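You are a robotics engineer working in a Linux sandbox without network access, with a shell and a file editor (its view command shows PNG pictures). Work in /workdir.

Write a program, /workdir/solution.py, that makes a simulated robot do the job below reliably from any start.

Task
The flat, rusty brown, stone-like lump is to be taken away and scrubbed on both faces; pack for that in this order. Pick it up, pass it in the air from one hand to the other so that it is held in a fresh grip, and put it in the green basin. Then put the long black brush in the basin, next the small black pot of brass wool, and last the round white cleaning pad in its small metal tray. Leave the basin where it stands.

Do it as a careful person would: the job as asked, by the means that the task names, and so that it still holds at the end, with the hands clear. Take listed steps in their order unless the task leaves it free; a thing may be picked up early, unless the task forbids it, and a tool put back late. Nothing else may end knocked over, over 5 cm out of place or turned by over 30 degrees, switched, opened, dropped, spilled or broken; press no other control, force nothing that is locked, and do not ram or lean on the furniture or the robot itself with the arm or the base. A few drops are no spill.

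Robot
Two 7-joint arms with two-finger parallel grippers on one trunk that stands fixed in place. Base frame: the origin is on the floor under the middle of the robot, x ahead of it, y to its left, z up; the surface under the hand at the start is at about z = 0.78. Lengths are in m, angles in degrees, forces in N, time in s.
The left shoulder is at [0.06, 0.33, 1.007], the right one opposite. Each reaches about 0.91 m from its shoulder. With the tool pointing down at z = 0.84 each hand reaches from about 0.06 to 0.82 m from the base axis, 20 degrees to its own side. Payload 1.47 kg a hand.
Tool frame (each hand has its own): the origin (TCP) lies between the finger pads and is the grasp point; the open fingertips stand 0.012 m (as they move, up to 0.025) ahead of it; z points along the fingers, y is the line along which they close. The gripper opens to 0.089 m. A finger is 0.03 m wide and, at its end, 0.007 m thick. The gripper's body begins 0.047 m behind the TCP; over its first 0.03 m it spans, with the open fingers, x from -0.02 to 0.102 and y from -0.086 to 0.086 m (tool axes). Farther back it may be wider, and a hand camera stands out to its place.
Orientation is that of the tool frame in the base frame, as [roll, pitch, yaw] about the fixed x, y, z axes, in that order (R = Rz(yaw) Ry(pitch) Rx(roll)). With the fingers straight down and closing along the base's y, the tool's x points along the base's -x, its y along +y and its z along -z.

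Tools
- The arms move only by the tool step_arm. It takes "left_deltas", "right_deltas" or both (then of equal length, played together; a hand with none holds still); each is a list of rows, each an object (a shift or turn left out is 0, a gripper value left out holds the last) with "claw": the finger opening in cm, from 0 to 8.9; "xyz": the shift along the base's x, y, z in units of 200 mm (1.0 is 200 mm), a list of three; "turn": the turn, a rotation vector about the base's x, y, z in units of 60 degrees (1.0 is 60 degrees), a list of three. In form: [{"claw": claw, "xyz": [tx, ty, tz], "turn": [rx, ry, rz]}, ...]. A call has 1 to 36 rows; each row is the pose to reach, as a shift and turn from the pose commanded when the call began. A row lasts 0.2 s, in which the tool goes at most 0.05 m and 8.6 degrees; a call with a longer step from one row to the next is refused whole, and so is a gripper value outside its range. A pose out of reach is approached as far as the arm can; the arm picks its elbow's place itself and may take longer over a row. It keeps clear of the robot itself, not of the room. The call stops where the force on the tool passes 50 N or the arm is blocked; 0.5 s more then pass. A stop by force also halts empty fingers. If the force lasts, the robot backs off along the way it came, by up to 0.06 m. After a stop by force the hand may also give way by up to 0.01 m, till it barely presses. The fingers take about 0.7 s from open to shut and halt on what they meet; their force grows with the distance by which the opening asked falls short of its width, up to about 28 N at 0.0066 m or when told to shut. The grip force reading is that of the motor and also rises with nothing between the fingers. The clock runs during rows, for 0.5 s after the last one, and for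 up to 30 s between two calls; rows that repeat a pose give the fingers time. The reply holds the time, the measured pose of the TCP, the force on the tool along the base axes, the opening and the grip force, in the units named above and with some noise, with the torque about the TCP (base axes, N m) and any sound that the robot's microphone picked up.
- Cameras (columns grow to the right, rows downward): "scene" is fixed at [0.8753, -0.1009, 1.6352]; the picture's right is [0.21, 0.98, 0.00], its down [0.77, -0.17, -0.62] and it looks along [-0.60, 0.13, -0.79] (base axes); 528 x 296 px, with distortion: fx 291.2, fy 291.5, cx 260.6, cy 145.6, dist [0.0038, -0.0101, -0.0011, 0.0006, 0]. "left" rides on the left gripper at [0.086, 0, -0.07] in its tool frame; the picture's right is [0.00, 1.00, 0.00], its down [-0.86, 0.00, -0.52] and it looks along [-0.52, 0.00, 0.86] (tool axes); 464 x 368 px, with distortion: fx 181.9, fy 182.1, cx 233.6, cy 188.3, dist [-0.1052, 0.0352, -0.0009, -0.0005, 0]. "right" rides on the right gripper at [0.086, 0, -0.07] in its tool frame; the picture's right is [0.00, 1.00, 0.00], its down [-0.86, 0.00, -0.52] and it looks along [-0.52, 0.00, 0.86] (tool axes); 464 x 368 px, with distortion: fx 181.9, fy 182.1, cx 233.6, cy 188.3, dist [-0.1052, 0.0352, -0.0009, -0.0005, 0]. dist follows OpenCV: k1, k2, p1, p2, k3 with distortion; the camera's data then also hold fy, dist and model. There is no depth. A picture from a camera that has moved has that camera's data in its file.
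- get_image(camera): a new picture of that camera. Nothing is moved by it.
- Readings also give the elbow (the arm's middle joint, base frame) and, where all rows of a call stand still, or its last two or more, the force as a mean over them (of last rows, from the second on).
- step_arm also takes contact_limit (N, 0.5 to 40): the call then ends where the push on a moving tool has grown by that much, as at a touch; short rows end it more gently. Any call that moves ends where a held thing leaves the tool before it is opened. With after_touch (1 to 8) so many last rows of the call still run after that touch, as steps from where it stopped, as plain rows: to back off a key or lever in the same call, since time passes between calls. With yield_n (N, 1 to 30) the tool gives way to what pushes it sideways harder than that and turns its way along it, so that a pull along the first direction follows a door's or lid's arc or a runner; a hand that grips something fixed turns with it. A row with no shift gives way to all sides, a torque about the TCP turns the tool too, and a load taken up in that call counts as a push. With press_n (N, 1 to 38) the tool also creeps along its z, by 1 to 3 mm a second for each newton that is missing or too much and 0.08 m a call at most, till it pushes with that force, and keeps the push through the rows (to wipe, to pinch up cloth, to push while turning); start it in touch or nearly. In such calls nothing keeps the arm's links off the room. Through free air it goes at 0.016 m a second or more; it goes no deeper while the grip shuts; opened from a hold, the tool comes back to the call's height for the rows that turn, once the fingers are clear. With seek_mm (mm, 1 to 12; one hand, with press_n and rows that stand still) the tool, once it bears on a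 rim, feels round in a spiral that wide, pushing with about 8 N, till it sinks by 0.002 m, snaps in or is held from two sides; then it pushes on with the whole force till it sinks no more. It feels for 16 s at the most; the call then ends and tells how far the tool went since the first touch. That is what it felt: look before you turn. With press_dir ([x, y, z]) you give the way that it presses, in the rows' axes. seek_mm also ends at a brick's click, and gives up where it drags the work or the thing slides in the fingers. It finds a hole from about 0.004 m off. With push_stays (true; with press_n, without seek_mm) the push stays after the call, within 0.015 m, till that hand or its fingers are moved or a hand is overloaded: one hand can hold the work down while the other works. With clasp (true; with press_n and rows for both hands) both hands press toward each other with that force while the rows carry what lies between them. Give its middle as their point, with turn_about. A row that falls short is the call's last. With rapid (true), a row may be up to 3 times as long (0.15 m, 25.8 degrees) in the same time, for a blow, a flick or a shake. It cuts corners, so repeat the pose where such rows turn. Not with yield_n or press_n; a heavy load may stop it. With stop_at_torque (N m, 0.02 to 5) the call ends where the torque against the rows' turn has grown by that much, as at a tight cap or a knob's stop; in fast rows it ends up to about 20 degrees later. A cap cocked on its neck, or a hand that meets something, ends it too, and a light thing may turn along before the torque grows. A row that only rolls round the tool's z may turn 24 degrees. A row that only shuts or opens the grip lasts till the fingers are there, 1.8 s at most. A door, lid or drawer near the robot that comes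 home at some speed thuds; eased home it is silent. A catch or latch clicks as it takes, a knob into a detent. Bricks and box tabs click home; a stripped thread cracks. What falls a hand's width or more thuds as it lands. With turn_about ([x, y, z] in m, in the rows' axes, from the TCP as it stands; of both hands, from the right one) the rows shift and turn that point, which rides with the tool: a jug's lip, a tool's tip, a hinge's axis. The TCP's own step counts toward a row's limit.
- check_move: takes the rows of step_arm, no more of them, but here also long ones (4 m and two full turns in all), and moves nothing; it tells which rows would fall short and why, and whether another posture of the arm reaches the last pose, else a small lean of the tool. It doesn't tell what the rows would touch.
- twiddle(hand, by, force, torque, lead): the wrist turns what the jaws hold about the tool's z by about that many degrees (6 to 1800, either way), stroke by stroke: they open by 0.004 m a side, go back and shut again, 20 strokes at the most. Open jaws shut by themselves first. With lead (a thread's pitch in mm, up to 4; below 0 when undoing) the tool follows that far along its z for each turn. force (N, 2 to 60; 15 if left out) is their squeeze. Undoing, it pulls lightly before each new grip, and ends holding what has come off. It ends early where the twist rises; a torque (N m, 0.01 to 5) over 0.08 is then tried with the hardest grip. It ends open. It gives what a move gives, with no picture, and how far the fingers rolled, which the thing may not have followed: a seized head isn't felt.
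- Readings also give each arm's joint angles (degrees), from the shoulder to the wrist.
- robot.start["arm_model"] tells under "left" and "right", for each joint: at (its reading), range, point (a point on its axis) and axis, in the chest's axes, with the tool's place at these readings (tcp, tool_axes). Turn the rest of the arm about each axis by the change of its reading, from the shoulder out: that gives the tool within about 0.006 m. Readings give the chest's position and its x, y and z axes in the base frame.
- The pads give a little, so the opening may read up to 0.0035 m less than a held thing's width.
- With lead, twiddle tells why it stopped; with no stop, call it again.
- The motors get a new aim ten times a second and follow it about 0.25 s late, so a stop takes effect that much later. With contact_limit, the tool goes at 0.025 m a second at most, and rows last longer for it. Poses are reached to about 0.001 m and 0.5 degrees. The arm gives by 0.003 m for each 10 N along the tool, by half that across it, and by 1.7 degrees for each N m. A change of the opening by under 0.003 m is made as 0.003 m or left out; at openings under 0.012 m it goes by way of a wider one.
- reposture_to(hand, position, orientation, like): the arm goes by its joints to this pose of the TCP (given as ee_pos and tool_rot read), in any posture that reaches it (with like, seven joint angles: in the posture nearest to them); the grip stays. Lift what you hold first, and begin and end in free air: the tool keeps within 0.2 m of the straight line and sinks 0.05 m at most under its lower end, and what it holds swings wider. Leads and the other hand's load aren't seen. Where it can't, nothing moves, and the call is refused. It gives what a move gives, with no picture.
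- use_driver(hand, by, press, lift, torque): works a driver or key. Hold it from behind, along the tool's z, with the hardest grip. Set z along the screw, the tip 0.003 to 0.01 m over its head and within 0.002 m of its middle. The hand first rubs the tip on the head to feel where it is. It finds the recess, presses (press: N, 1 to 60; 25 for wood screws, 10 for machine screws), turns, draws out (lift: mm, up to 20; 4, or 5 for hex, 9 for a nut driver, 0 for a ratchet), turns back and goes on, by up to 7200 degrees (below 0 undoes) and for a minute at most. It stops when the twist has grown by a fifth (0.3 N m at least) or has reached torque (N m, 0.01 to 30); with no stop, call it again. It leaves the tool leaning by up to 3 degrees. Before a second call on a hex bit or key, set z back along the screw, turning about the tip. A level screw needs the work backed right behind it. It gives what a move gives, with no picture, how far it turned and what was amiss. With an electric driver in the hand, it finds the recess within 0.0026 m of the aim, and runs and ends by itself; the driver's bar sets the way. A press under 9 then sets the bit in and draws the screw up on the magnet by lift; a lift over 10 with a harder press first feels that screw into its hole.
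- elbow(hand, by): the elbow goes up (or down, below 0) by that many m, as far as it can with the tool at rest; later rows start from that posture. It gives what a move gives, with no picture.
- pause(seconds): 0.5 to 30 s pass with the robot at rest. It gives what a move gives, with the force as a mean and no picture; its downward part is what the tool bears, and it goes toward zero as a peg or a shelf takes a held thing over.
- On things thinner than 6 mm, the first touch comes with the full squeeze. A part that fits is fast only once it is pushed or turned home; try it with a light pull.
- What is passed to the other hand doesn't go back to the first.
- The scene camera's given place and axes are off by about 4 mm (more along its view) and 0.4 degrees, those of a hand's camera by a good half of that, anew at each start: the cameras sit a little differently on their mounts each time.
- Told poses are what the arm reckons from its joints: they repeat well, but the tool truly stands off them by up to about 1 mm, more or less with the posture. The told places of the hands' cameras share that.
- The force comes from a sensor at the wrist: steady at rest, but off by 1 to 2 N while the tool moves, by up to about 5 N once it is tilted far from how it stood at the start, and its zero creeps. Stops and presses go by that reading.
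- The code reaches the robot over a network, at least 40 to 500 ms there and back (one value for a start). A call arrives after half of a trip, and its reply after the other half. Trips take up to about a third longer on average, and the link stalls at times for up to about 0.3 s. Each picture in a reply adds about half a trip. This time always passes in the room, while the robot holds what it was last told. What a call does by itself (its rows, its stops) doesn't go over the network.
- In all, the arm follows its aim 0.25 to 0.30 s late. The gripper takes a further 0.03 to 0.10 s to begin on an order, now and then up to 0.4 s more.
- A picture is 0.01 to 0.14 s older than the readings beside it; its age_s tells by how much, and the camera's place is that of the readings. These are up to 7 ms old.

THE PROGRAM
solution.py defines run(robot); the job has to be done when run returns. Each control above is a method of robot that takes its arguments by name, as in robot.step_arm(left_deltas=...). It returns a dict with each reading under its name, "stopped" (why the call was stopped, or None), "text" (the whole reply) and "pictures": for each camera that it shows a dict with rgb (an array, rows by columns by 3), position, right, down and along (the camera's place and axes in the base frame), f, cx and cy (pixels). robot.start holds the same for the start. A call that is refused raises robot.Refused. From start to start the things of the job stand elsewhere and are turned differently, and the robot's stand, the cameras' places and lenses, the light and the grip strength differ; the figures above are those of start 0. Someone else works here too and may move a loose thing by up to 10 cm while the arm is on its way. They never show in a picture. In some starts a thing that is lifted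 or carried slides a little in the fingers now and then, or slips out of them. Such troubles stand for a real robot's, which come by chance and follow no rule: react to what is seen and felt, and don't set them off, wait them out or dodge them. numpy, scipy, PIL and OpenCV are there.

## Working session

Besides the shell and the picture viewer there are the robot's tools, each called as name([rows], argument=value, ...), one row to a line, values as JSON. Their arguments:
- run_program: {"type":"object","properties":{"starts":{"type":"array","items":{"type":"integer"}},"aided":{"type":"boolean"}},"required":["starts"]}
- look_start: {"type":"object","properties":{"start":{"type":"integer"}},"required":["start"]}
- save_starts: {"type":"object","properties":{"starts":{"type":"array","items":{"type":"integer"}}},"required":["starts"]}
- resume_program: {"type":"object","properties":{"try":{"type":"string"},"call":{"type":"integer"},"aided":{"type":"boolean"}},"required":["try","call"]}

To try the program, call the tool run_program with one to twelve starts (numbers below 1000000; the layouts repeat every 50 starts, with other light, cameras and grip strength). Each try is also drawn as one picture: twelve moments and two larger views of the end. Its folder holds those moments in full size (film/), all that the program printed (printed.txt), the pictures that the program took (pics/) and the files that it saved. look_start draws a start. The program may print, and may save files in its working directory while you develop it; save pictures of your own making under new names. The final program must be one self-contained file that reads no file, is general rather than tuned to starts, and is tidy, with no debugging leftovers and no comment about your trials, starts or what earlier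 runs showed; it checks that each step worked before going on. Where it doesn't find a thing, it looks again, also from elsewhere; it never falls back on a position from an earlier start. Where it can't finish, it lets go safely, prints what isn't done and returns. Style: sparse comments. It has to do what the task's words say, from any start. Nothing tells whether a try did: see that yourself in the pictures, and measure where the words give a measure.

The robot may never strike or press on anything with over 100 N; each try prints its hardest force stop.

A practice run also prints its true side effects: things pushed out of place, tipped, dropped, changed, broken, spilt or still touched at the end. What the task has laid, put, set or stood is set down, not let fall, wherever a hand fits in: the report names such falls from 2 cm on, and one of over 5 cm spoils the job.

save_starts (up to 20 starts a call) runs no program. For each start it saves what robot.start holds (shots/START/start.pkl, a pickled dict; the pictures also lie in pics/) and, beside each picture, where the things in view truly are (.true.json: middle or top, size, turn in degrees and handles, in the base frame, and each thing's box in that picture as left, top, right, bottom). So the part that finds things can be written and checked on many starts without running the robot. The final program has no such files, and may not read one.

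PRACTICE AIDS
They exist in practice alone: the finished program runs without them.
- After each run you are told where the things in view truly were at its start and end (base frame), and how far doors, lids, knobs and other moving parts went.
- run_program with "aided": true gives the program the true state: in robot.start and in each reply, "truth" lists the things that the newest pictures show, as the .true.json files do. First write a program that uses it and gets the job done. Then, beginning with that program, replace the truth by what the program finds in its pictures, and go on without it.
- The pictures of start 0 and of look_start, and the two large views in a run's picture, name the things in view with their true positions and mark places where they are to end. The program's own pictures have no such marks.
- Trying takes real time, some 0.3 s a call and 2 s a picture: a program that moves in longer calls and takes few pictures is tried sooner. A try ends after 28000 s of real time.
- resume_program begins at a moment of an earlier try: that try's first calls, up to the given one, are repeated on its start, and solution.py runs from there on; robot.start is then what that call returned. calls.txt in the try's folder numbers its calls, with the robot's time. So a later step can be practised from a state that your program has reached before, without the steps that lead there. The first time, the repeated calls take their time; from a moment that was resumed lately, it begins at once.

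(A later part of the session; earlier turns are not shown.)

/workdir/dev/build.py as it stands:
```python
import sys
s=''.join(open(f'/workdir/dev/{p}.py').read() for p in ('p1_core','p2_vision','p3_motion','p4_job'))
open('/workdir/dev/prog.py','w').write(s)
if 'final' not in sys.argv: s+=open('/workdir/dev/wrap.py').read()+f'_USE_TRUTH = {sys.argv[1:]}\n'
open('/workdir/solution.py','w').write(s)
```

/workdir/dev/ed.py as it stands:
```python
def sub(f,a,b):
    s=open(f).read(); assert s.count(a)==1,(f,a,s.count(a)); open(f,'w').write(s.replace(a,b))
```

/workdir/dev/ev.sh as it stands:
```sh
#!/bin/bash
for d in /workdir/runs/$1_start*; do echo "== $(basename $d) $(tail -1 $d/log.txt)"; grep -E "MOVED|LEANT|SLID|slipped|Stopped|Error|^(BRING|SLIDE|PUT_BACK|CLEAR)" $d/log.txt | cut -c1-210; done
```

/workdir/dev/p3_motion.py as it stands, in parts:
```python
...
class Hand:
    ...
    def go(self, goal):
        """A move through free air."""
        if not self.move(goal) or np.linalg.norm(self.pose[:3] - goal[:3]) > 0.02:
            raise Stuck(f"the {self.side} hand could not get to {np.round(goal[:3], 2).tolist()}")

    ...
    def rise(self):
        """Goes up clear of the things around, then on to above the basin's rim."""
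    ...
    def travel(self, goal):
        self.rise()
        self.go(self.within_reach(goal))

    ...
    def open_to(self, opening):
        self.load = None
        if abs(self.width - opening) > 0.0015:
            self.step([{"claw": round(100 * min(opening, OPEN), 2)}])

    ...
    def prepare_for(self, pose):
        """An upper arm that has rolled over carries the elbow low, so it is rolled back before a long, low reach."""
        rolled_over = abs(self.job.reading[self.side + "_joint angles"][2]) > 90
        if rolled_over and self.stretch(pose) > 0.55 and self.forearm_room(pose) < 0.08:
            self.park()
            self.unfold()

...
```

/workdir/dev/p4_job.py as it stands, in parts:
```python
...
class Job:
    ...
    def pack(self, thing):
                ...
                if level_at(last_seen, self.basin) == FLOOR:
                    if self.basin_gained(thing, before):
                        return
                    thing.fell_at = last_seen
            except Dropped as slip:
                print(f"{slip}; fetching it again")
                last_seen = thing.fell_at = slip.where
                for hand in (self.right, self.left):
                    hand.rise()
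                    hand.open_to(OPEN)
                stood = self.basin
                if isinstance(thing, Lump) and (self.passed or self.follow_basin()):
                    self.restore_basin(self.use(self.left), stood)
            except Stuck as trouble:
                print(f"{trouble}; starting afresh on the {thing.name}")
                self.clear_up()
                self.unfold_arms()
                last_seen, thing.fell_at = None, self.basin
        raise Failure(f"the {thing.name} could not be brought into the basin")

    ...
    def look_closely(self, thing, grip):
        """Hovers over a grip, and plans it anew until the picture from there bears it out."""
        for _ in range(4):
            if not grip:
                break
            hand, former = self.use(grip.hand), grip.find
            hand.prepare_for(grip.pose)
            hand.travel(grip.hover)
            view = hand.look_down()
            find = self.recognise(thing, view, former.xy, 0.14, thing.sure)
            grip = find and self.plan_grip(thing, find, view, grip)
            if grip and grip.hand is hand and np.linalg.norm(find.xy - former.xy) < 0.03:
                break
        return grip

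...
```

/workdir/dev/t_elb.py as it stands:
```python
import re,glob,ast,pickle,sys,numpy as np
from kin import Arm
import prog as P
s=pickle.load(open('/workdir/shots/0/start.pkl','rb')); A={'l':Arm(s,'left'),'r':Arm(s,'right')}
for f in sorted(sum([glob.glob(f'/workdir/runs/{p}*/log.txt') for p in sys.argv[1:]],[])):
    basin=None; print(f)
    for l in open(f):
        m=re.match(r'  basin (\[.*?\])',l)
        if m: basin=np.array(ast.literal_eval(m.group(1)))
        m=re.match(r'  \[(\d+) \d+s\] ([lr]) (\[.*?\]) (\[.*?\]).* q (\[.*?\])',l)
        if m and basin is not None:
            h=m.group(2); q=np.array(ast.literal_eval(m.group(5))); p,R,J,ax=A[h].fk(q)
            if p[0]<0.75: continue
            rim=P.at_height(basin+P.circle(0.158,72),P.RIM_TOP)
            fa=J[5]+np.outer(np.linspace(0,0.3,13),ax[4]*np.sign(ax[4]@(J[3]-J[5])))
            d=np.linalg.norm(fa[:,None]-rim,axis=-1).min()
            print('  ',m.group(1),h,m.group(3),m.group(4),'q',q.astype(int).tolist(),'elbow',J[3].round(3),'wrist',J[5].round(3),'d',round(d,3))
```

```bash
cd /workdir/dev; ./ev.sh 068; python t_arm.py 068 | head -12; grep -c unfold /workdir/runs/068_start*/log.txt; python t_elb.py 068_start844 068_start819
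```

```text
== 068_start804 cpu 15 s pics 29 calls 139
BRING_NEARER black brush
  MOVED call 63 neck board wire [0.698, -0.367, 0.834] -> [0.699, -0.356, 0.832] d 0.011 yaw None -> None tilt None
  MOVED call 66 neck board wire [0.698, -0.36, 0.834] -> [0.698, -0.367, 0.834] d 0.007 yaw None -> None tilt None
== 068_start809 cpu 13 s pics 24 calls 113
  SLID call 60 t 148-154 left black brush [52.0, 0.0, 17.0] -> [50.0, -0.0, 17.0] tilt 0 -> 0 z 0.978 w 0.0118 
== 068_start819 cpu 14 s pics 28 calls 138
  MOVED call 99 battery [1.1, 0.289, 0.787] -> [1.1, 0.362, 0.787] d 0.073 yaw 170.0 -> -175.0 tilt 15
BRING_NEARER cleaning pad
  MOVED call 108 neck board wire [0.748, -0.313, 0.834] -> [0.749, -0.306, 0.832] d 0.007 yaw None -> None tilt None
  MOVED call 112 neck board wire [0.749, -0.306, 0.832] -> [0.748, -0.313, 0.834] d 0.007 yaw None -> None tilt None
== 068_start832 cpu 15 s pics 31 calls 142
  MOVED call 73 brass wool tip cleaner [0.651, 0.182, 0.795] -> [0.602, 0.164, 0.795] d 0.052 yaw -44.0 -> -43.0 tilt 0
  MOVED call 102 battery [1.1, 0.288, 0.787] -> [1.1, 0.362, 0.787] d 0.074 yaw 170.0 -> -175.0 tilt 15
BRING_NEARER cleaning pad
== 068_start839 cpu 14 s pics 25 calls 113
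== 068_start844 cpu 17 s pics 32 calls 144
  MOVED call 52 flux brush [0.67, -0.015, 0.789] -> [0.688, 0.01, 0.789] d 0.031 yaw 94.0 -> 96.0 tilt 0
  SLID call 67 t 146-149 left black brush [48.0, 0.0, 17.0] -> [49.0, 0.0, 20.0] tilt 0 -> 4 z 0.974 w 0.0118 
  MOVED call 108 battery [1.1, 0.238, 0.787] -> [1.1, 0.312, 0.787] d 0.074 yaw 170.0 -> -175.0 tilt 15
  MOVED call 113 battery [1.1, 0.312, 0.787] -> [1.1, 0.238, 0.787] d 0.074 yaw -175.0 -> 170.0 tilt 15
BRING_NEARER cleaning pad
  SLID call 115 t 252-259 left cleaning pad [-12.0, 1.0, 18.0] -> [-15.0, 0.0, 16.0] tilt 0 -> 3 z 0.913 w 0.0548 
== 068_start869 cpu 14 s pics 28 calls 136
  MOVED call 97 battery [1.1, 0.289, 0.787] -> [1.1, 0.362, 0.787] d 0.073 yaw 170.0 -> -175.0 tilt 15
BRING_NEARER cleaning pad
  MOVED call 106 neck board wire [0.748, -0.313, 0.834] -> [0.749, -0.306, 0.832] d 0.007 yaw None -> None tilt None
  MOVED call 110 neck board wire [0.749, -0.306, 0.832] -> [0.748, -0.313, 0.834] d 0.007 yaw None -> None tilt None
== 068_start894 cpu 15 s pics 31 calls 141
  MOVED call 11 rusty scrap iron lump [0.425, -0.091, 0.792] -> [0.44, -0.166, 0.792] d 0.076 yaw 86.0 -> 86.0 tilt 0
BRING_NEARER cleaning pad
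0.065 0.111 0.058 0.035 068_start844 110 l [0.909, 0.137, 0.806] [49.0, -9.0, -10.0]
0.103 0.118 0.068 0.017 068_start894 107 l [0.909, 0.138, 0.806] [47.0, -17.0, -20.0]
0.103 0.416 0.117 0.06 068_start839 108 l [0.404, 0.14, 0.799] [30.0, 2.0, 4.0]
0.111 0.148 0.083 0.015 068_start819 101 l [0.908, 0.19, 0.807] [42.0, -15.0, -20.0]
0.112 0.15 0.084 0.008 068_start869 99 l [0.909, 0.189, 0.807] [44.0, -8.0, -10.0]
0.126 0.411 0.133 0.061 068_start809 108 l [0.407, 0.092, 0.798] [25.0, -1.0, -2.0]
0.133 0.351 0.114 0.037 068_start894 114 l [0.413, -0.218, 0.794] [48.0, -14.0, -17.0]
0.135 0.246 0.139 0.062 068_start844 103 l [0.827, 0.132, 0.935] [55.0, 0.0, -0.0]
0.138 0.169 0.168 0.015 068_start832 113 l [0.424, -0.218, 0.794] [-37.0, -16.0, -157.0]
0.143 0.171 0.149 0.003 068_start869 107 l [0.424, -0.218, 0.795] [-42.0, -18.0, -157.0]
0.146 0.147 0.103 0.029 068_start832 105 l [0.905, 0.273, 0.807] [40.0, 0.0, 0.0]
0.146 0.431 0.091 0.067 068_start869 39 l [0.391, 0.126, 0.81] [0.0, -48.0, 0.0]
/workdir/runs/068_start804/log.txt:2
/workdir/runs/068_start809/log.txt:2
/workdir/runs/068_start819/log.txt:3
/workdir/runs/068_start832/log.txt:2
/workdir/runs/068_start839/log.txt:2
/workdir/runs/068_start844/log.txt:2
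/workdir/runs/068_start869/log.txt:3
/workdir/runs/068_start894/log.txt:2
/workdir/runs/068_start819/log.txt
   94 l [0.845, 0.228, 0.935] [43.0, -25.0, -30.0] q [-7, 45, 19, 79, 34, 15, -58] elbow [0.302 0.343 1.179] wrist [0.628 0.277 1.064] d 0.204
   97 l [0.842, 0.213, 0.935] [42.0, -15.0, -20.0] q [7, 43, 2, 80, 28, 15, -37] elbow [0.296 0.299 1.186] wrist [0.622 0.248 1.064] d 0.197
   98 l [0.908, 0.189, 0.847] [42.0, -15.0, -20.0] q [10, 70, -1, 46, 24, 21, -29] elbow [0.349 0.28  1.058] wrist [0.686 0.224 0.978] d 0.147
   100 l [0.908, 0.19, 0.837] [42.0, -15.0, -20.0] q [10, 72, -1, 45, 24, 20, -30] elbow [0.35  0.28  1.048] wrist [0.686 0.224 0.961] d 0.134
   101 l [0.908, 0.19, 0.807] [42.0, -15.0, -20.0] q [9, 76, 0, 43, 24, 19, -30] elbow [0.353 0.284 1.027] wrist [0.686 0.231 0.929] d 0.111
   104 l [0.908, 0.19, 0.935] [42.0, -15.0, -20.0] q [10, 63, -3, 45, 21, 29, -25] elbow [0.341 0.283 1.093] wrist [0.687 0.233 1.062] d 0.213
/workdir/runs/068_start844/log.txt
   103 l [0.827, 0.132, 0.935] [55.0, 0.0, -0.0] q [-128, -58, 133, 80, 64, 7, -21] elbow [0.255 0.143 1.132] wrist [0.584 0.106 1.017] d 0.135
   106 l [0.834, 0.153, 0.935] [49.0, -9.0, -10.0] q [-138, -51, 144, 78, 66, 13, -40] elbow [0.27  0.183 1.158] wrist [0.601 0.137 1.051] d 0.171
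   107 l [0.91, 0.139, 0.846] [49.0, -9.0, -10.0] q [-152, -80, 139, 40, 60, 21, -21] elbow [0.337 0.222 1.019] wrist [0.676 0.161 0.954] d 0.107
   109 l [0.909, 0.137, 0.836] [49.0, -9.0, -10.0] q [-152, -81, 140, 39, 61, 20, -22] elbow [0.337 0.221 1.013] wrist [0.675 0.155 0.945] d 0.099
   110 l [0.909, 0.137, 0.806] [49.0, -9.0, -10.0] q [-153, -86, 140, 36, 61, 18, -20] elbow [0.338 0.226 0.987] wrist [0.672 0.156 0.904] d 0.065
   113 l [0.908, 0.137, 0.935] [50.0, -9.0, -10.0] q [-149, -72, 134, 44, 60, 27, -20] elbow [0.328 0.213 1.063] wrist [0.674 0.158 1.035] d 0.174
```

```bash
cd /workdir/dev; grep -E "^  \[(9[5-9]|10[0-7]) " /workdir/runs/068_start844/log.txt | cut -c1-170; python - <<'E'
from ed import sub
sub('p4_job.py','''            hand.prepare_for(grip.pose)
            hand.travel(grip.hover)
''','''            hand.travel(grip.hover)
''')
sub('p4_job.py','''        hand.rise()
        hand.open_to(thing.opening)
        hand.go(grip.hover)
''','''        hand.rise()
        hand.prepare_for(grip.pose)
        hand.open_to(thing.opening)
        hand.go(grip.hover)
''')
E
python build.py
```

```text
  [95 210s] l [0.4, 0.178, 0.935] [0.0, 0.0, -31.0]  err [-0.2, -0.3, -0.5] 0.2 w 0.0673 q [-42.0, -35.0, 59.0, 138.0, 32.0, 65.0, -34.0] F [-0.2, -0.1, -1.3] IN [-3.0, 0
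  [96 215s] l [0.4, 0.178, 0.861] [0.0, 0.0, -31.0] T err [-0.3, 0.1, 0.2] 0.3 w 0.0673 q [-48.0, -28.0, 71.0, 144.0, 35.0, 51.0, -34.0] F [-0.2, -0.1, -1.2] IN [-2.0, 1.
  [97 219s] l [0.4, 0.178, 0.804] [0.0, 0.0, -31.0] T err [0.6, -0.1, 12.6] 0.2 w 0.0673 q [-59.0, -22.0, 85.0, 146.0, 34.0, 41.0, -32.0] F [-0.1, -0.6, 0.4] IN [-2.0, 1.
  [99 222s] l [0.4, 0.178, 0.935] [0.0, 0.0, -31.0]  err [-0.6, 0.2, -0.2] 0.1 w 0.0751 q [-42.0, -34.0, 59.0, 138.0, 32.0, 65.0, -34.0] F [-0.2, -0.2, 0.2]  
  [100 224s] l [0.375, 0.14, 1.02] [0.0, 0.0, -31.0]  err [-0.2, -0.1, 0.3] 0.2 w 0.0751 q [-36.0, -40.0, 52.0, 127.0, 31.0, 81.0, -28.0] F [-0.4, -0.2, 0.1]  
  [103 230s] l [0.827, 0.132, 0.935] [55.0, 0.0, -0.0]  err [0.6, 0.3, -0.4] 0.2 w 0.0751 q [-128.0, -58.0, 133.0, 80.0, 64.0, 7.0, -21.0] F [0.7, -1.0, -1.3]  
  [106 235s] l [0.834, 0.153, 0.935] [49.0, -9.0, -10.0]  err [-0.5, -0.6, 0.5] 0.4 w 0.0699 q [-138.0, -51.0, 144.0, 78.0, 66.0, 13.0, -40.0] F [1.0, -1.3, -1.4]  
  [107 241s] l [0.91, 0.139, 0.846] [49.0, -9.0, -10.0] T err [0.8, 0.6, -0.2] 0.3 w 0.0699 q [-152.0, -80.0, 139.0, 40.0, 60.0, 21.0, -21.0] F [0.9, -1.3, -1.2] IN [-42.
```

run_program(starts=[844,944,994,919,969,882], aided=true)

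```text
start 844: the program ran to its end; ended at 339 s after 139 calls; force stops 0; side effects: none; picture: runs/069_start844/film.png
truly, at the start (base frame, m): rusty scrap iron lump middle [0.425, -0.091, 0.792], turned 86.0 degrees; basin top [0.39, 0.13, 0.784], turned 90.0 degrees; flux brush middle [0.67, -0.015, 0.789], turned 94.0 degrees; brass wool tip cleaner middle [0.655, 0.139, 0.795], turned 23.0 degrees; alcohol pad middle [0.914, 0.135, 0.787], turned -3.0 degrees; basin middle [0.39, 0.13, 0.833], turned 90.0 degrees; lid middle [0.57, -0.07, 0.798], turned 90.0 degrees; insulating tape middle [0.55, -0.165, 0.789], turned 90.0 degrees; rosin tin middle [0.57, -0.07, 0.79], turned 90.0 degrees
truly, at the end (base frame, m): rusty scrap iron lump middle [0.392, 0.074, 0.796], turned 32.0 degrees; basin top [0.39, 0.13, 0.784], turned 90.0 degrees; flux brush middle [0.344, 0.135, 0.793], turned 79.0 degrees; brass wool tip cleaner middle [0.398, 0.179, 0.799], turned 51.0 degrees; alcohol pad middle [0.462, 0.125, 0.791], turned -94.0 degrees; cross screwdriver middle [0.28, -0.45, 0.795], turned 90.0 degrees; soldering station plug middle [0.57, 0.653, 0.88], turned 0.0 degrees; soldering station middle [0.594, 0.38, 0.83], turned 90.0 degrees; soldering station cord middle [0.564, 0.56, 0.794]; anode cap middle [0.595, -0.445, 0.787], turned 90.0 degrees; basin middle [0.39, 0.13, 0.833], turned 90.0 degrees; tube neck board middle [0.585, -0.281, 0.789], turned 90.0 degrees
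truly, parts that move: temperature dial turns from 0 (shut) to 270 (open) degrees: 0 at the start, 0 to 0 on the way, 0 at the end; soldering station switch turns from -12 (shut) to 12 (open) degrees: -12 at the start, -12 to -12 on the way, -12 at the end; lighter lever slides from 0 (shut) to 3 (open) mm: -0 at the start, -0 to -0 on the way, -0 at the end
All four things are in the basin.
cpu 14 s pics 29 calls 139

start 944: the program ran to its end; ended at 347 s after 136 calls; force stops 0; side effects: none; picture: runs/069_start944/film.png
truly, at the start (base frame, m): rusty scrap iron lump middle [0.425, -0.091, 0.792], turned 86.0 degrees; basin top [0.39, 0.13, 0.784], turned 90.0 degrees; flux brush middle [0.67, -0.015, 0.789], turned 94.0 degrees; brass wool tip cleaner middle [0.655, 0.139, 0.795], turned 23.0 degrees; alcohol pad middle [0.914, 0.135, 0.787], turned -3.0 degrees; basin middle [0.39, 0.13, 0.833], turned 90.0 degrees; insulating tape middle [0.55, -0.165, 0.789], turned 90.0 degrees; lid middle [0.57, -0.07, 0.798], turned 90.0 degrees; rosin tin middle [0.57, -0.07, 0.79], turned 90.0 degrees; tube neck board middle [0.585, -0.281, 0.789], turned 90.0 degrees; solder reel middle [0.616, 0.027, 0.794], turned 70.0 degrees
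truly, at the end (base frame, m): rusty scrap iron lump middle [0.392, 0.08, 0.796], turned 32.0 degrees; basin top [0.39, 0.13, 0.784], turned 90.0 degrees; flux brush middle [0.343, 0.135, 0.793], turned 79.0 degrees; brass wool tip cleaner middle [0.396, 0.179, 0.799], turned 62.0 degrees; alcohol pad middle [0.462, 0.142, 0.791], turned -112.0 degrees; cross screwdriver middle [0.28, -0.45, 0.795], turned 90.0 degrees; soldering station plug middle [0.57, 0.653, 0.88], turned 0.0 degrees; soldering station middle [0.594, 0.38, 0.83], turned 90.0 degrees; soldering station cord middle [0.564, 0.56, 0.794]; anode cap middle [0.595, -0.445, 0.787], turned 90.0 degrees; basin middle [0.39, 0.13, 0.833], turned 90.0 degrees; tube neck board middle [0.585, -0.281, 0.789], turned 90.0 degrees
truly, parts that move: soldering station switch turns from -12 (shut) to 12 (open) degrees: -12 at the start, -12 to -12 on the way, -12 at the end; temperature dial turns from 0 (shut) to 270 (open) degrees: 0 at the start, 0 to 0 on the way, 0 at the end; lighter lever slides from 0 (shut) to 3 (open) mm: -0 at the start, -0 to -0 on the way, -0 at the end
All four things are in the basin.
cpu 14 s pics 28 calls 136

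start 994: the program ran to its end; ended at 336 s after 138 calls; force stops 0; side effects: none; picture: runs/069_start994/film.png
truly, at the start (base frame, m): rusty scrap iron lump middle [0.425, -0.091, 0.792], turned 86.0 degrees; basin top [0.39, 0.13, 0.784], turned 90.0 degrees; flux brush middle [0.67, -0.015, 0.789], turned 94.0 degrees; brass wool tip cleaner middle [0.655, 0.139, 0.795], turned 23.0 degrees; alcohol pad middle [0.914, 0.135, 0.787], turned -3.0 degrees; basin middle [0.39, 0.13, 0.833], turned 90.0 degrees; insulating tape middle [0.55, -0.165, 0.789], turned 90.0 degrees; lid middle [0.57, -0.07, 0.798], turned 90.0 degrees; rosin tin middle [0.57, -0.07, 0.79], turned 90.0 degrees; soldering iron middle [0.623, 0.23, 0.825], turned -180.0 degrees; soldering station middle [0.594, 0.38, 0.83], turned 90.0 degrees; soldering iron stand middle [0.63, 0.23, 0.807], turned 90.0 degrees; tube neck board middle [0.585, -0.281, 0.789], turned 90.0 degrees; solder reel middle [0.616, 0.028, 0.794], turned 70.0 degrees; soldering station switch middle [0.661, 0.344, 0.814], turned to -12.0 degrees (shut -12.0, open 12.0); temperature dial middle [0.668, 0.398, 0.813], turned to 0.0 degrees (shut 0.0, open 270.0)
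truly, at the end (base frame, m): rusty scrap iron lump middle [0.391, 0.078, 0.796], turned 34.0 degrees; basin top [0.39, 0.13, 0.784], turned 90.0 degrees; flux brush middle [0.335, 0.13, 0.793], turned 88.0 degrees; brass wool tip cleaner middle [0.388, 0.177, 0.799], turned 41.0 degrees; alcohol pad middle [0.459, 0.144, 0.791], turned -111.0 degrees; cross screwdriver middle [0.28, -0.45, 0.795], turned 90.0 degrees; soldering station plug middle [0.57, 0.653, 0.88], turned 0.0 degrees; soldering station middle [0.594, 0.38, 0.83], turned 90.0 degrees; soldering station cord middle [0.564, 0.56, 0.794]; anode cap middle [0.595, -0.445, 0.787], turned 90.0 degrees; basin middle [0.39, 0.13, 0.833], turned 90.0 degrees; tube neck board middle [0.585, -0.281, 0.789], turned 90.0 degrees
truly, parts that move: soldering station switch turns from -12 (shut) to 12 (open) degrees: -12 at the start, -12 to -12 on the way, -12 at the end; temperature dial turns from 0 (shut) to 270 (open) degrees: 0 at the start, 0 to 0 on the way, 0 at the end; lighter lever slides from 0 (shut) to 3 (open) mm: -0 at the start, -0 to -0 on the way, -0 at the end
All four things are in the basin.
cpu 14 s pics 29 calls 138

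start 919: the program ran to its end; ended at 386 s after 155 calls; force stops 0; side effects: none; picture: runs/069_start919/film.png
truly, at the start (base frame, m): rusty scrap iron lump middle [0.287, -0.169, 0.792], turned -171.0 degrees; basin top [0.39, 0.18, 0.784], turned 90.0 degrees; flux brush middle [0.67, 0.035, 0.789], turned 94.0 degrees; brass wool tip cleaner middle [0.621, 0.189, 0.795], turned -106.0 degrees; alcohol pad middle [0.913, 0.188, 0.787], turned 13.0 degrees; basin middle [0.39, 0.18, 0.833], turned 90.0 degrees
truly, at the end (base frame, m): rusty scrap iron lump middle [0.389, 0.129, 0.796], turned 34.0 degrees; basin top [0.39, 0.18, 0.784], turned 90.0 degrees; flux brush middle [0.34, 0.188, 0.793], turned 75.0 degrees; brass wool tip cleaner middle [0.395, 0.229, 0.799], turned -89.0 degrees; alcohol pad middle [0.457, 0.192, 0.791], turned 67.0 degrees; cross screwdriver middle [0.28, -0.4, 0.795], turned 90.0 degrees; soldering station middle [0.594, 0.43, 0.83], turned 90.0 degrees; soldering station plug middle [0.57, 0.703, 0.88], turned 0.0 degrees; basin middle [0.39, 0.18, 0.833], turned 90.0 degrees; soldering station cord middle [0.564, 0.61, 0.794]; anode cap middle [0.595, -0.395, 0.787], turned 90.0 degrees; tube screw middle [0.62, -0.632, 0.837], turned 99.0 degrees; degaussing lead middle [0.649, -0.506, 0.8]
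truly, parts that move: soldering station switch turns from -12 (shut) to 12 (open) degrees: -12 at the start, -12 to -12 on the way, -12 at the end; temperature dial turns from 0 (shut) to 270 (open) degrees: 0 at the start, 0 to 0 on the way, 0 at the end; lighter lever slides from 0 (shut) to 3 (open) mm: -0 at the start, -0 to -0 on the way, -0 at the end
the cleaning pad slipped from the left hand; fetching it again
All four things are in the basin.
cpu 15 s pics 31 calls 155

start 969: the program ran to its end; ended at 389 s after 147 calls; force stops 0; side effects: none; picture: runs/069_start969/film.png
truly, at the start (base frame, m): rusty scrap iron lump middle [0.287, -0.169, 0.792], turned -171.0 degrees; basin top [0.39, 0.18, 0.784], turned 90.0 degrees; flux brush middle [0.67, 0.035, 0.789], turned 94.0 degrees; brass wool tip cleaner middle [0.621, 0.189, 0.795], turned -106.0 degrees; alcohol pad middle [0.913, 0.188, 0.787], turned 13.0 degrees; insulating tape middle [0.55, -0.115, 0.789], turned 90.0 degrees; basin middle [0.39, 0.18, 0.833], turned 90.0 degrees; lid middle [0.57, -0.02, 0.798], turned 90.0 degrees; tube neck board middle [0.585, -0.231, 0.789], turned 90.0 degrees
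truly, at the end (base frame, m): rusty scrap iron lump middle [0.39, 0.129, 0.796], turned 31.0 degrees; basin top [0.39, 0.18, 0.784], turned 90.0 degrees; flux brush middle [0.342, 0.191, 0.793], turned 76.0 degrees; brass wool tip cleaner middle [0.397, 0.231, 0.799], turned -90.0 degrees; alcohol pad middle [0.46, 0.195, 0.791], turned 112.0 degrees; cross screwdriver middle [0.28, -0.4, 0.795], turned 90.0 degrees; soldering station middle [0.594, 0.43, 0.83], turned 90.0 degrees; soldering station plug middle [0.57, 0.703, 0.88], turned 0.0 degrees; basin middle [0.39, 0.18, 0.833], turned 90.0 degrees; soldering station cord middle [0.564, 0.61, 0.794]; anode cap middle [0.595, -0.395, 0.787], turned 90.0 degrees; tube screw middle [0.62, -0.632, 0.837], turned 99.0 degrees; degaussing lead middle [0.649, -0.506, 0.8]
truly, parts that move: temperature dial turns from 0 (shut) to 270 (open) degrees: 0 at the start, 0 to 0 on the way, 0 at the end; lighter lever slides from 0 (shut) to 3 (open) mm: -0 at the start, -0 to -0 on the way, -0 at the end
All four things are in the basin.
cpu 14 s pics 31 calls 147

start 882: the program ran to its end; ended at 349 s after 139 calls; force stops 0; side effects: none; picture: runs/069_start882/film.png
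truly, at the start (base frame, m): rusty scrap iron lump middle [0.348, -0.112, 0.792], turned -93.0 degrees; basin top [0.39, 0.18, 0.784], turned 90.0 degrees; flux brush middle [0.67, 0.035, 0.789], turned 94.0 degrees; brass wool tip cleaner middle [0.651, 0.182, 0.795], turned -44.0 degrees; alcohol pad middle [0.908, 0.274, 0.787], turned 90.0 degrees; basin middle [0.39, 0.18, 0.833], turned 90.0 degrees; insulating tape middle [0.55, -0.115, 0.789], turned 90.0 degrees; lid middle [0.57, -0.02, 0.798], turned 90.0 degrees; rosin tin middle [0.57, -0.02, 0.79], turned 90.0 degrees; tube neck board middle [0.585, -0.231, 0.789], turned 90.0 degrees
truly, at the end (base frame, m): rusty scrap iron lump middle [0.391, 0.135, 0.796], turned -140.0 degrees; basin top [0.39, 0.18, 0.784], turned 90.0 degrees; flux brush middle [0.338, 0.186, 0.793], turned 86.0 degrees; brass wool tip cleaner middle [0.388, 0.229, 0.799], turned -28.0 degrees; alcohol pad middle [0.458, 0.193, 0.791], turned -171.0 degrees; cross screwdriver middle [0.28, -0.4, 0.795], turned 90.0 degrees; soldering station middle [0.594, 0.43, 0.83], turned 90.0 degrees; soldering station plug middle [0.57, 0.703, 0.88], turned 0.0 degrees; basin middle [0.39, 0.18, 0.833], turned 90.0 degrees; soldering station cord middle [0.564, 0.61, 0.794]; anode cap middle [0.595, -0.395, 0.787], turned 90.0 degrees; tube screw middle [0.62, -0.632, 0.837], turned 99.0 degrees; degaussing lead middle [0.649, -0.506, 0.8]
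truly, parts that move: soldering station switch turns from -12 (shut) to 12 (open) degrees: -12 at the start, -12 to -12 on the way, -12 at the end; temperature dial turns from 0 (shut) to 270 (open) degrees: 0 at the start, 0 to 0 on the way, 0 at the end; bench power supply switch turns from -12 (shut) to 12 (open) degrees: -12 at the start, -12 to -12 on the way, -12 at the end; fan rotor turns from 0 (shut) to 360 (open) degrees: -0 at the start, -0 to -0 on the way, -0 at the end
All four things are in the basin.
cpu 13 s pics 29 calls 139
```

```bash
cd /workdir/dev; ./ev.sh 069 | grep -v -E "battery|neck board"; python t_arm.py 069 | head -8; grep -c unfold /workdir/runs/069_start*/log.txt; python t_elb.py 069_start844 069_start994
```

```text
== 069_start844 cpu 14 s pics 29 calls 139
BRING_NEARER cleaning pad
  SLID call 110 t 250-258 left cleaning pad [-10.0, 2.0, 18.0] -> [-13.0, 1.0, 17.0] tilt 0 -> 0 z 0.915 w 0.0544 
  SLID call 130 t 308-315 left cleaning pad [-5.0, 1.0, 21.0] -> [-3.0, 0.0, 19.0] tilt 1 -> 1 z 0.915 w 0.0544 
== 069_start882 cpu 13 s pics 29 calls 139
BRING_NEARER cleaning pad
== 069_start919 cpu 15 s pics 31 calls 155
  SLID call 59 t 132-134 left black brush [36.0, 0.0, 17.0] -> [36.0, 0.0, 20.0] tilt 0 -> 3 z 0.975 w 0.012 
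BRING_NEARER cleaning pad
  SLID call 129 t 312-315 left cleaning pad [-2.0, 1.0, 17.0] -> [0.0, 10.0, 148.0] tilt 0 -> 0 z 0.787 w 0.0 stopped in row 8 (left hand): the held thing left the tool; the commanded pose is now the 
the cleaning pad slipped from the left hand; fetching it again
== 069_start944 cpu 14 s pics 28 calls 136
BRING_NEARER cleaning pad
== 069_start969 cpu 14 s pics 31 calls 147
  MOVED call 11 rusty scrap iron lump [0.287, -0.169, 0.792] -> [0.3, -0.223, 0.792] d 0.056 yaw -171.0 -> -175.0 tilt 0
BRING_NEARER cleaning pad
== 069_start994 cpu 14 s pics 29 calls 138
BRING_NEARER cleaning pad
0.098 0.125 0.069 0.004 069_start944 102 l [0.908, 0.137, 0.806] [47.0, -17.0, -20.0]
0.099 0.125 0.064 0.014 069_start994 104 l [0.909, 0.136, 0.806] [49.0, -9.0, -10.0]
0.101 0.127 0.062 0.024 069_start844 105 l [0.908, 0.141, 0.806] [48.0, -27.0, -30.0]
0.112 0.152 0.083 0.008 069_start919 101 l [0.909, 0.188, 0.807] [44.0, -8.0, -10.0]
0.113 0.151 0.084 0.008 069_start969 110 l [0.909, 0.189, 0.807] [44.0, -8.0, -10.0]
0.127 0.347 0.108 0.037 069_start994 111 l [0.413, -0.217, 0.794] [48.0, -15.0, -17.0]
0.128 0.352 0.108 0.017 069_start844 112 l [0.411, -0.218, 0.793] [53.0, -16.0, -17.0]
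0.132 0.253 0.138 0.056 069_start844 96 l [0.827, 0.132, 0.935] [55.0, 0.0, -0.0]
/workdir/runs/069_start844/log.txt:3
/workdir/runs/069_start882/log.txt:3
/workdir/runs/069_start919/log.txt:3
/workdir/runs/069_start944/log.txt:3
/workdir/runs/069_start969/log.txt:3
/workdir/runs/069_start994/log.txt:3
/workdir/runs/069_start844/log.txt
   96 l [0.827, 0.132, 0.935] [55.0, 0.0, -0.0] q [-130, -56, 137, 81, 56, 5, -16] elbow [0.257 0.151 1.139] wrist [0.583 0.109 1.014] d 0.132
   101 l [0.838, 0.184, 0.935] [48.0, -27.0, -30.0] q [-6, 45, 25, 82, 44, 6, -68] elbow [0.302 0.333 1.181] wrist [0.613 0.227 1.058] d 0.19
   102 l [0.909, 0.143, 0.846] [48.0, -27.0, -30.0] q [6, 73, 14, 45, 35, 13, -57] elbow [0.352 0.287 1.044] wrist [0.683 0.207 0.957] d 0.135
   104 l [0.908, 0.141, 0.836] [48.0, -27.0, -30.0] q [6, 75, 15, 44, 35, 13, -57] elbow [0.353 0.286 1.034] wrist [0.682 0.204 0.942] d 0.123
   105 l [0.908, 0.141, 0.806] [48.0, -27.0, -30.0] q [7, 79, 16, 41, 34, 12, -58] elbow [0.353 0.28  1.013] wrist [0.679 0.194 0.916] d 0.101
   108 l [0.908, 0.141, 0.935] [48.0, -27.0, -30.0] q [7, 63, 10, 50, 32, 18, -49] elbow [0.341 0.286 1.094] wrist [0.678 0.208 1.034] d 0.194
/workdir/runs/069_start994/log.txt
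   95 l [0.837, 0.165, 0.935] [47.0, -17.0, -20.0] q [-143, -50, 145, 77, 79, 22, -61] elbow [0.279 0.202 1.162] wrist [0.615 0.177 1.062] d 0.19
   100 l [0.833, 0.148, 0.935] [49.0, -9.0, -10.0] q [11, 43, 0, 84, -24, 4, 24] elbow [0.294 0.285 1.186] wrist [0.608 0.224 1.041] d 0.175
   101 l [0.909, 0.135, 0.846] [49.0, -9.0, -10.0] q [10, 73, 5, 45, -20, 12, 17] elbow [0.35  0.274 1.043] wrist [0.681 0.2   0.951] d 0.13
   103 l [0.909, 0.136, 0.836] [49.0, -9.0, -10.0] q [10, 75, 4, 44, -20, 12, 17] elbow [0.351 0.275 1.032] wrist [0.681 0.204 0.935] d 0.119
   104 l [0.909, 0.136, 0.806] [49.0, -9.0, -10.0] q [10, 79, 4, 41, -19, 10, 17] elbow [0.352 0.275 1.012] wrist [0.681 0.205 0.908] d 0.099
   107 l [0.908, 0.136, 0.935] [49.0, -9.0, -10.0] q [9, 64, 7, 48, -18, 19, 14] elbow [0.342 0.279 1.089] wrist [0.679 0.201 1.034] d 0.193
```

```bash
cd /workdir/dev; python build.py final; mkdir -p bak14; cp p?_*.py wrap.py bak14/; cp ../solution.py final_v4.py; awk 'length>120' ../solution.py; wc -l ../solution.py; grep -n -E "open\(|pickle|truth|print\(" ../solution.py; python -m pyflakes ../solution.py 2>&1 | head; ls /workdir/runs | sed 's/.*start//' | sort -n | uniq | tail -30 | tr '\n' ' '; ls /workdir/shots | sort -n | tail -5
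```

```text
1619 ../solution.py
466:    def footprint(self, find, grown=0.0):
470:        return prism(self.footprint(find, grown), level, level + self.height)
506:    def footprint(self, find, grown=0.0):
611:    def footprint(self, find, grown=0.0):
1134:                print(f"{slip}; fetching it again")
1143:                print(f"{trouble}; starting afresh on the {thing.name}")
1177:                print(f"While clearing up, {failure}.")
1566:            print(f"the basin was pushed {100 * np.linalg.norm(back):.1f} cm aside; drawing it back")
1616:        print("All four things are in the basin.")
1618:        print(f"Stopped: {failure}. Left undone: {', '.join(thing.name for thing in job.to_do) or 'nothing'}.")
python3.13: No module named pyflakes
1042 1043 1044 1045 1046 1047 1048 1049 1050 1051 1052 1053 1054 1055 1056 1057 1058 1059 1060 1061 1062 1063 1064 1065 1066 1067 1068 1069 1070 1071 45
46
47
48
49
```

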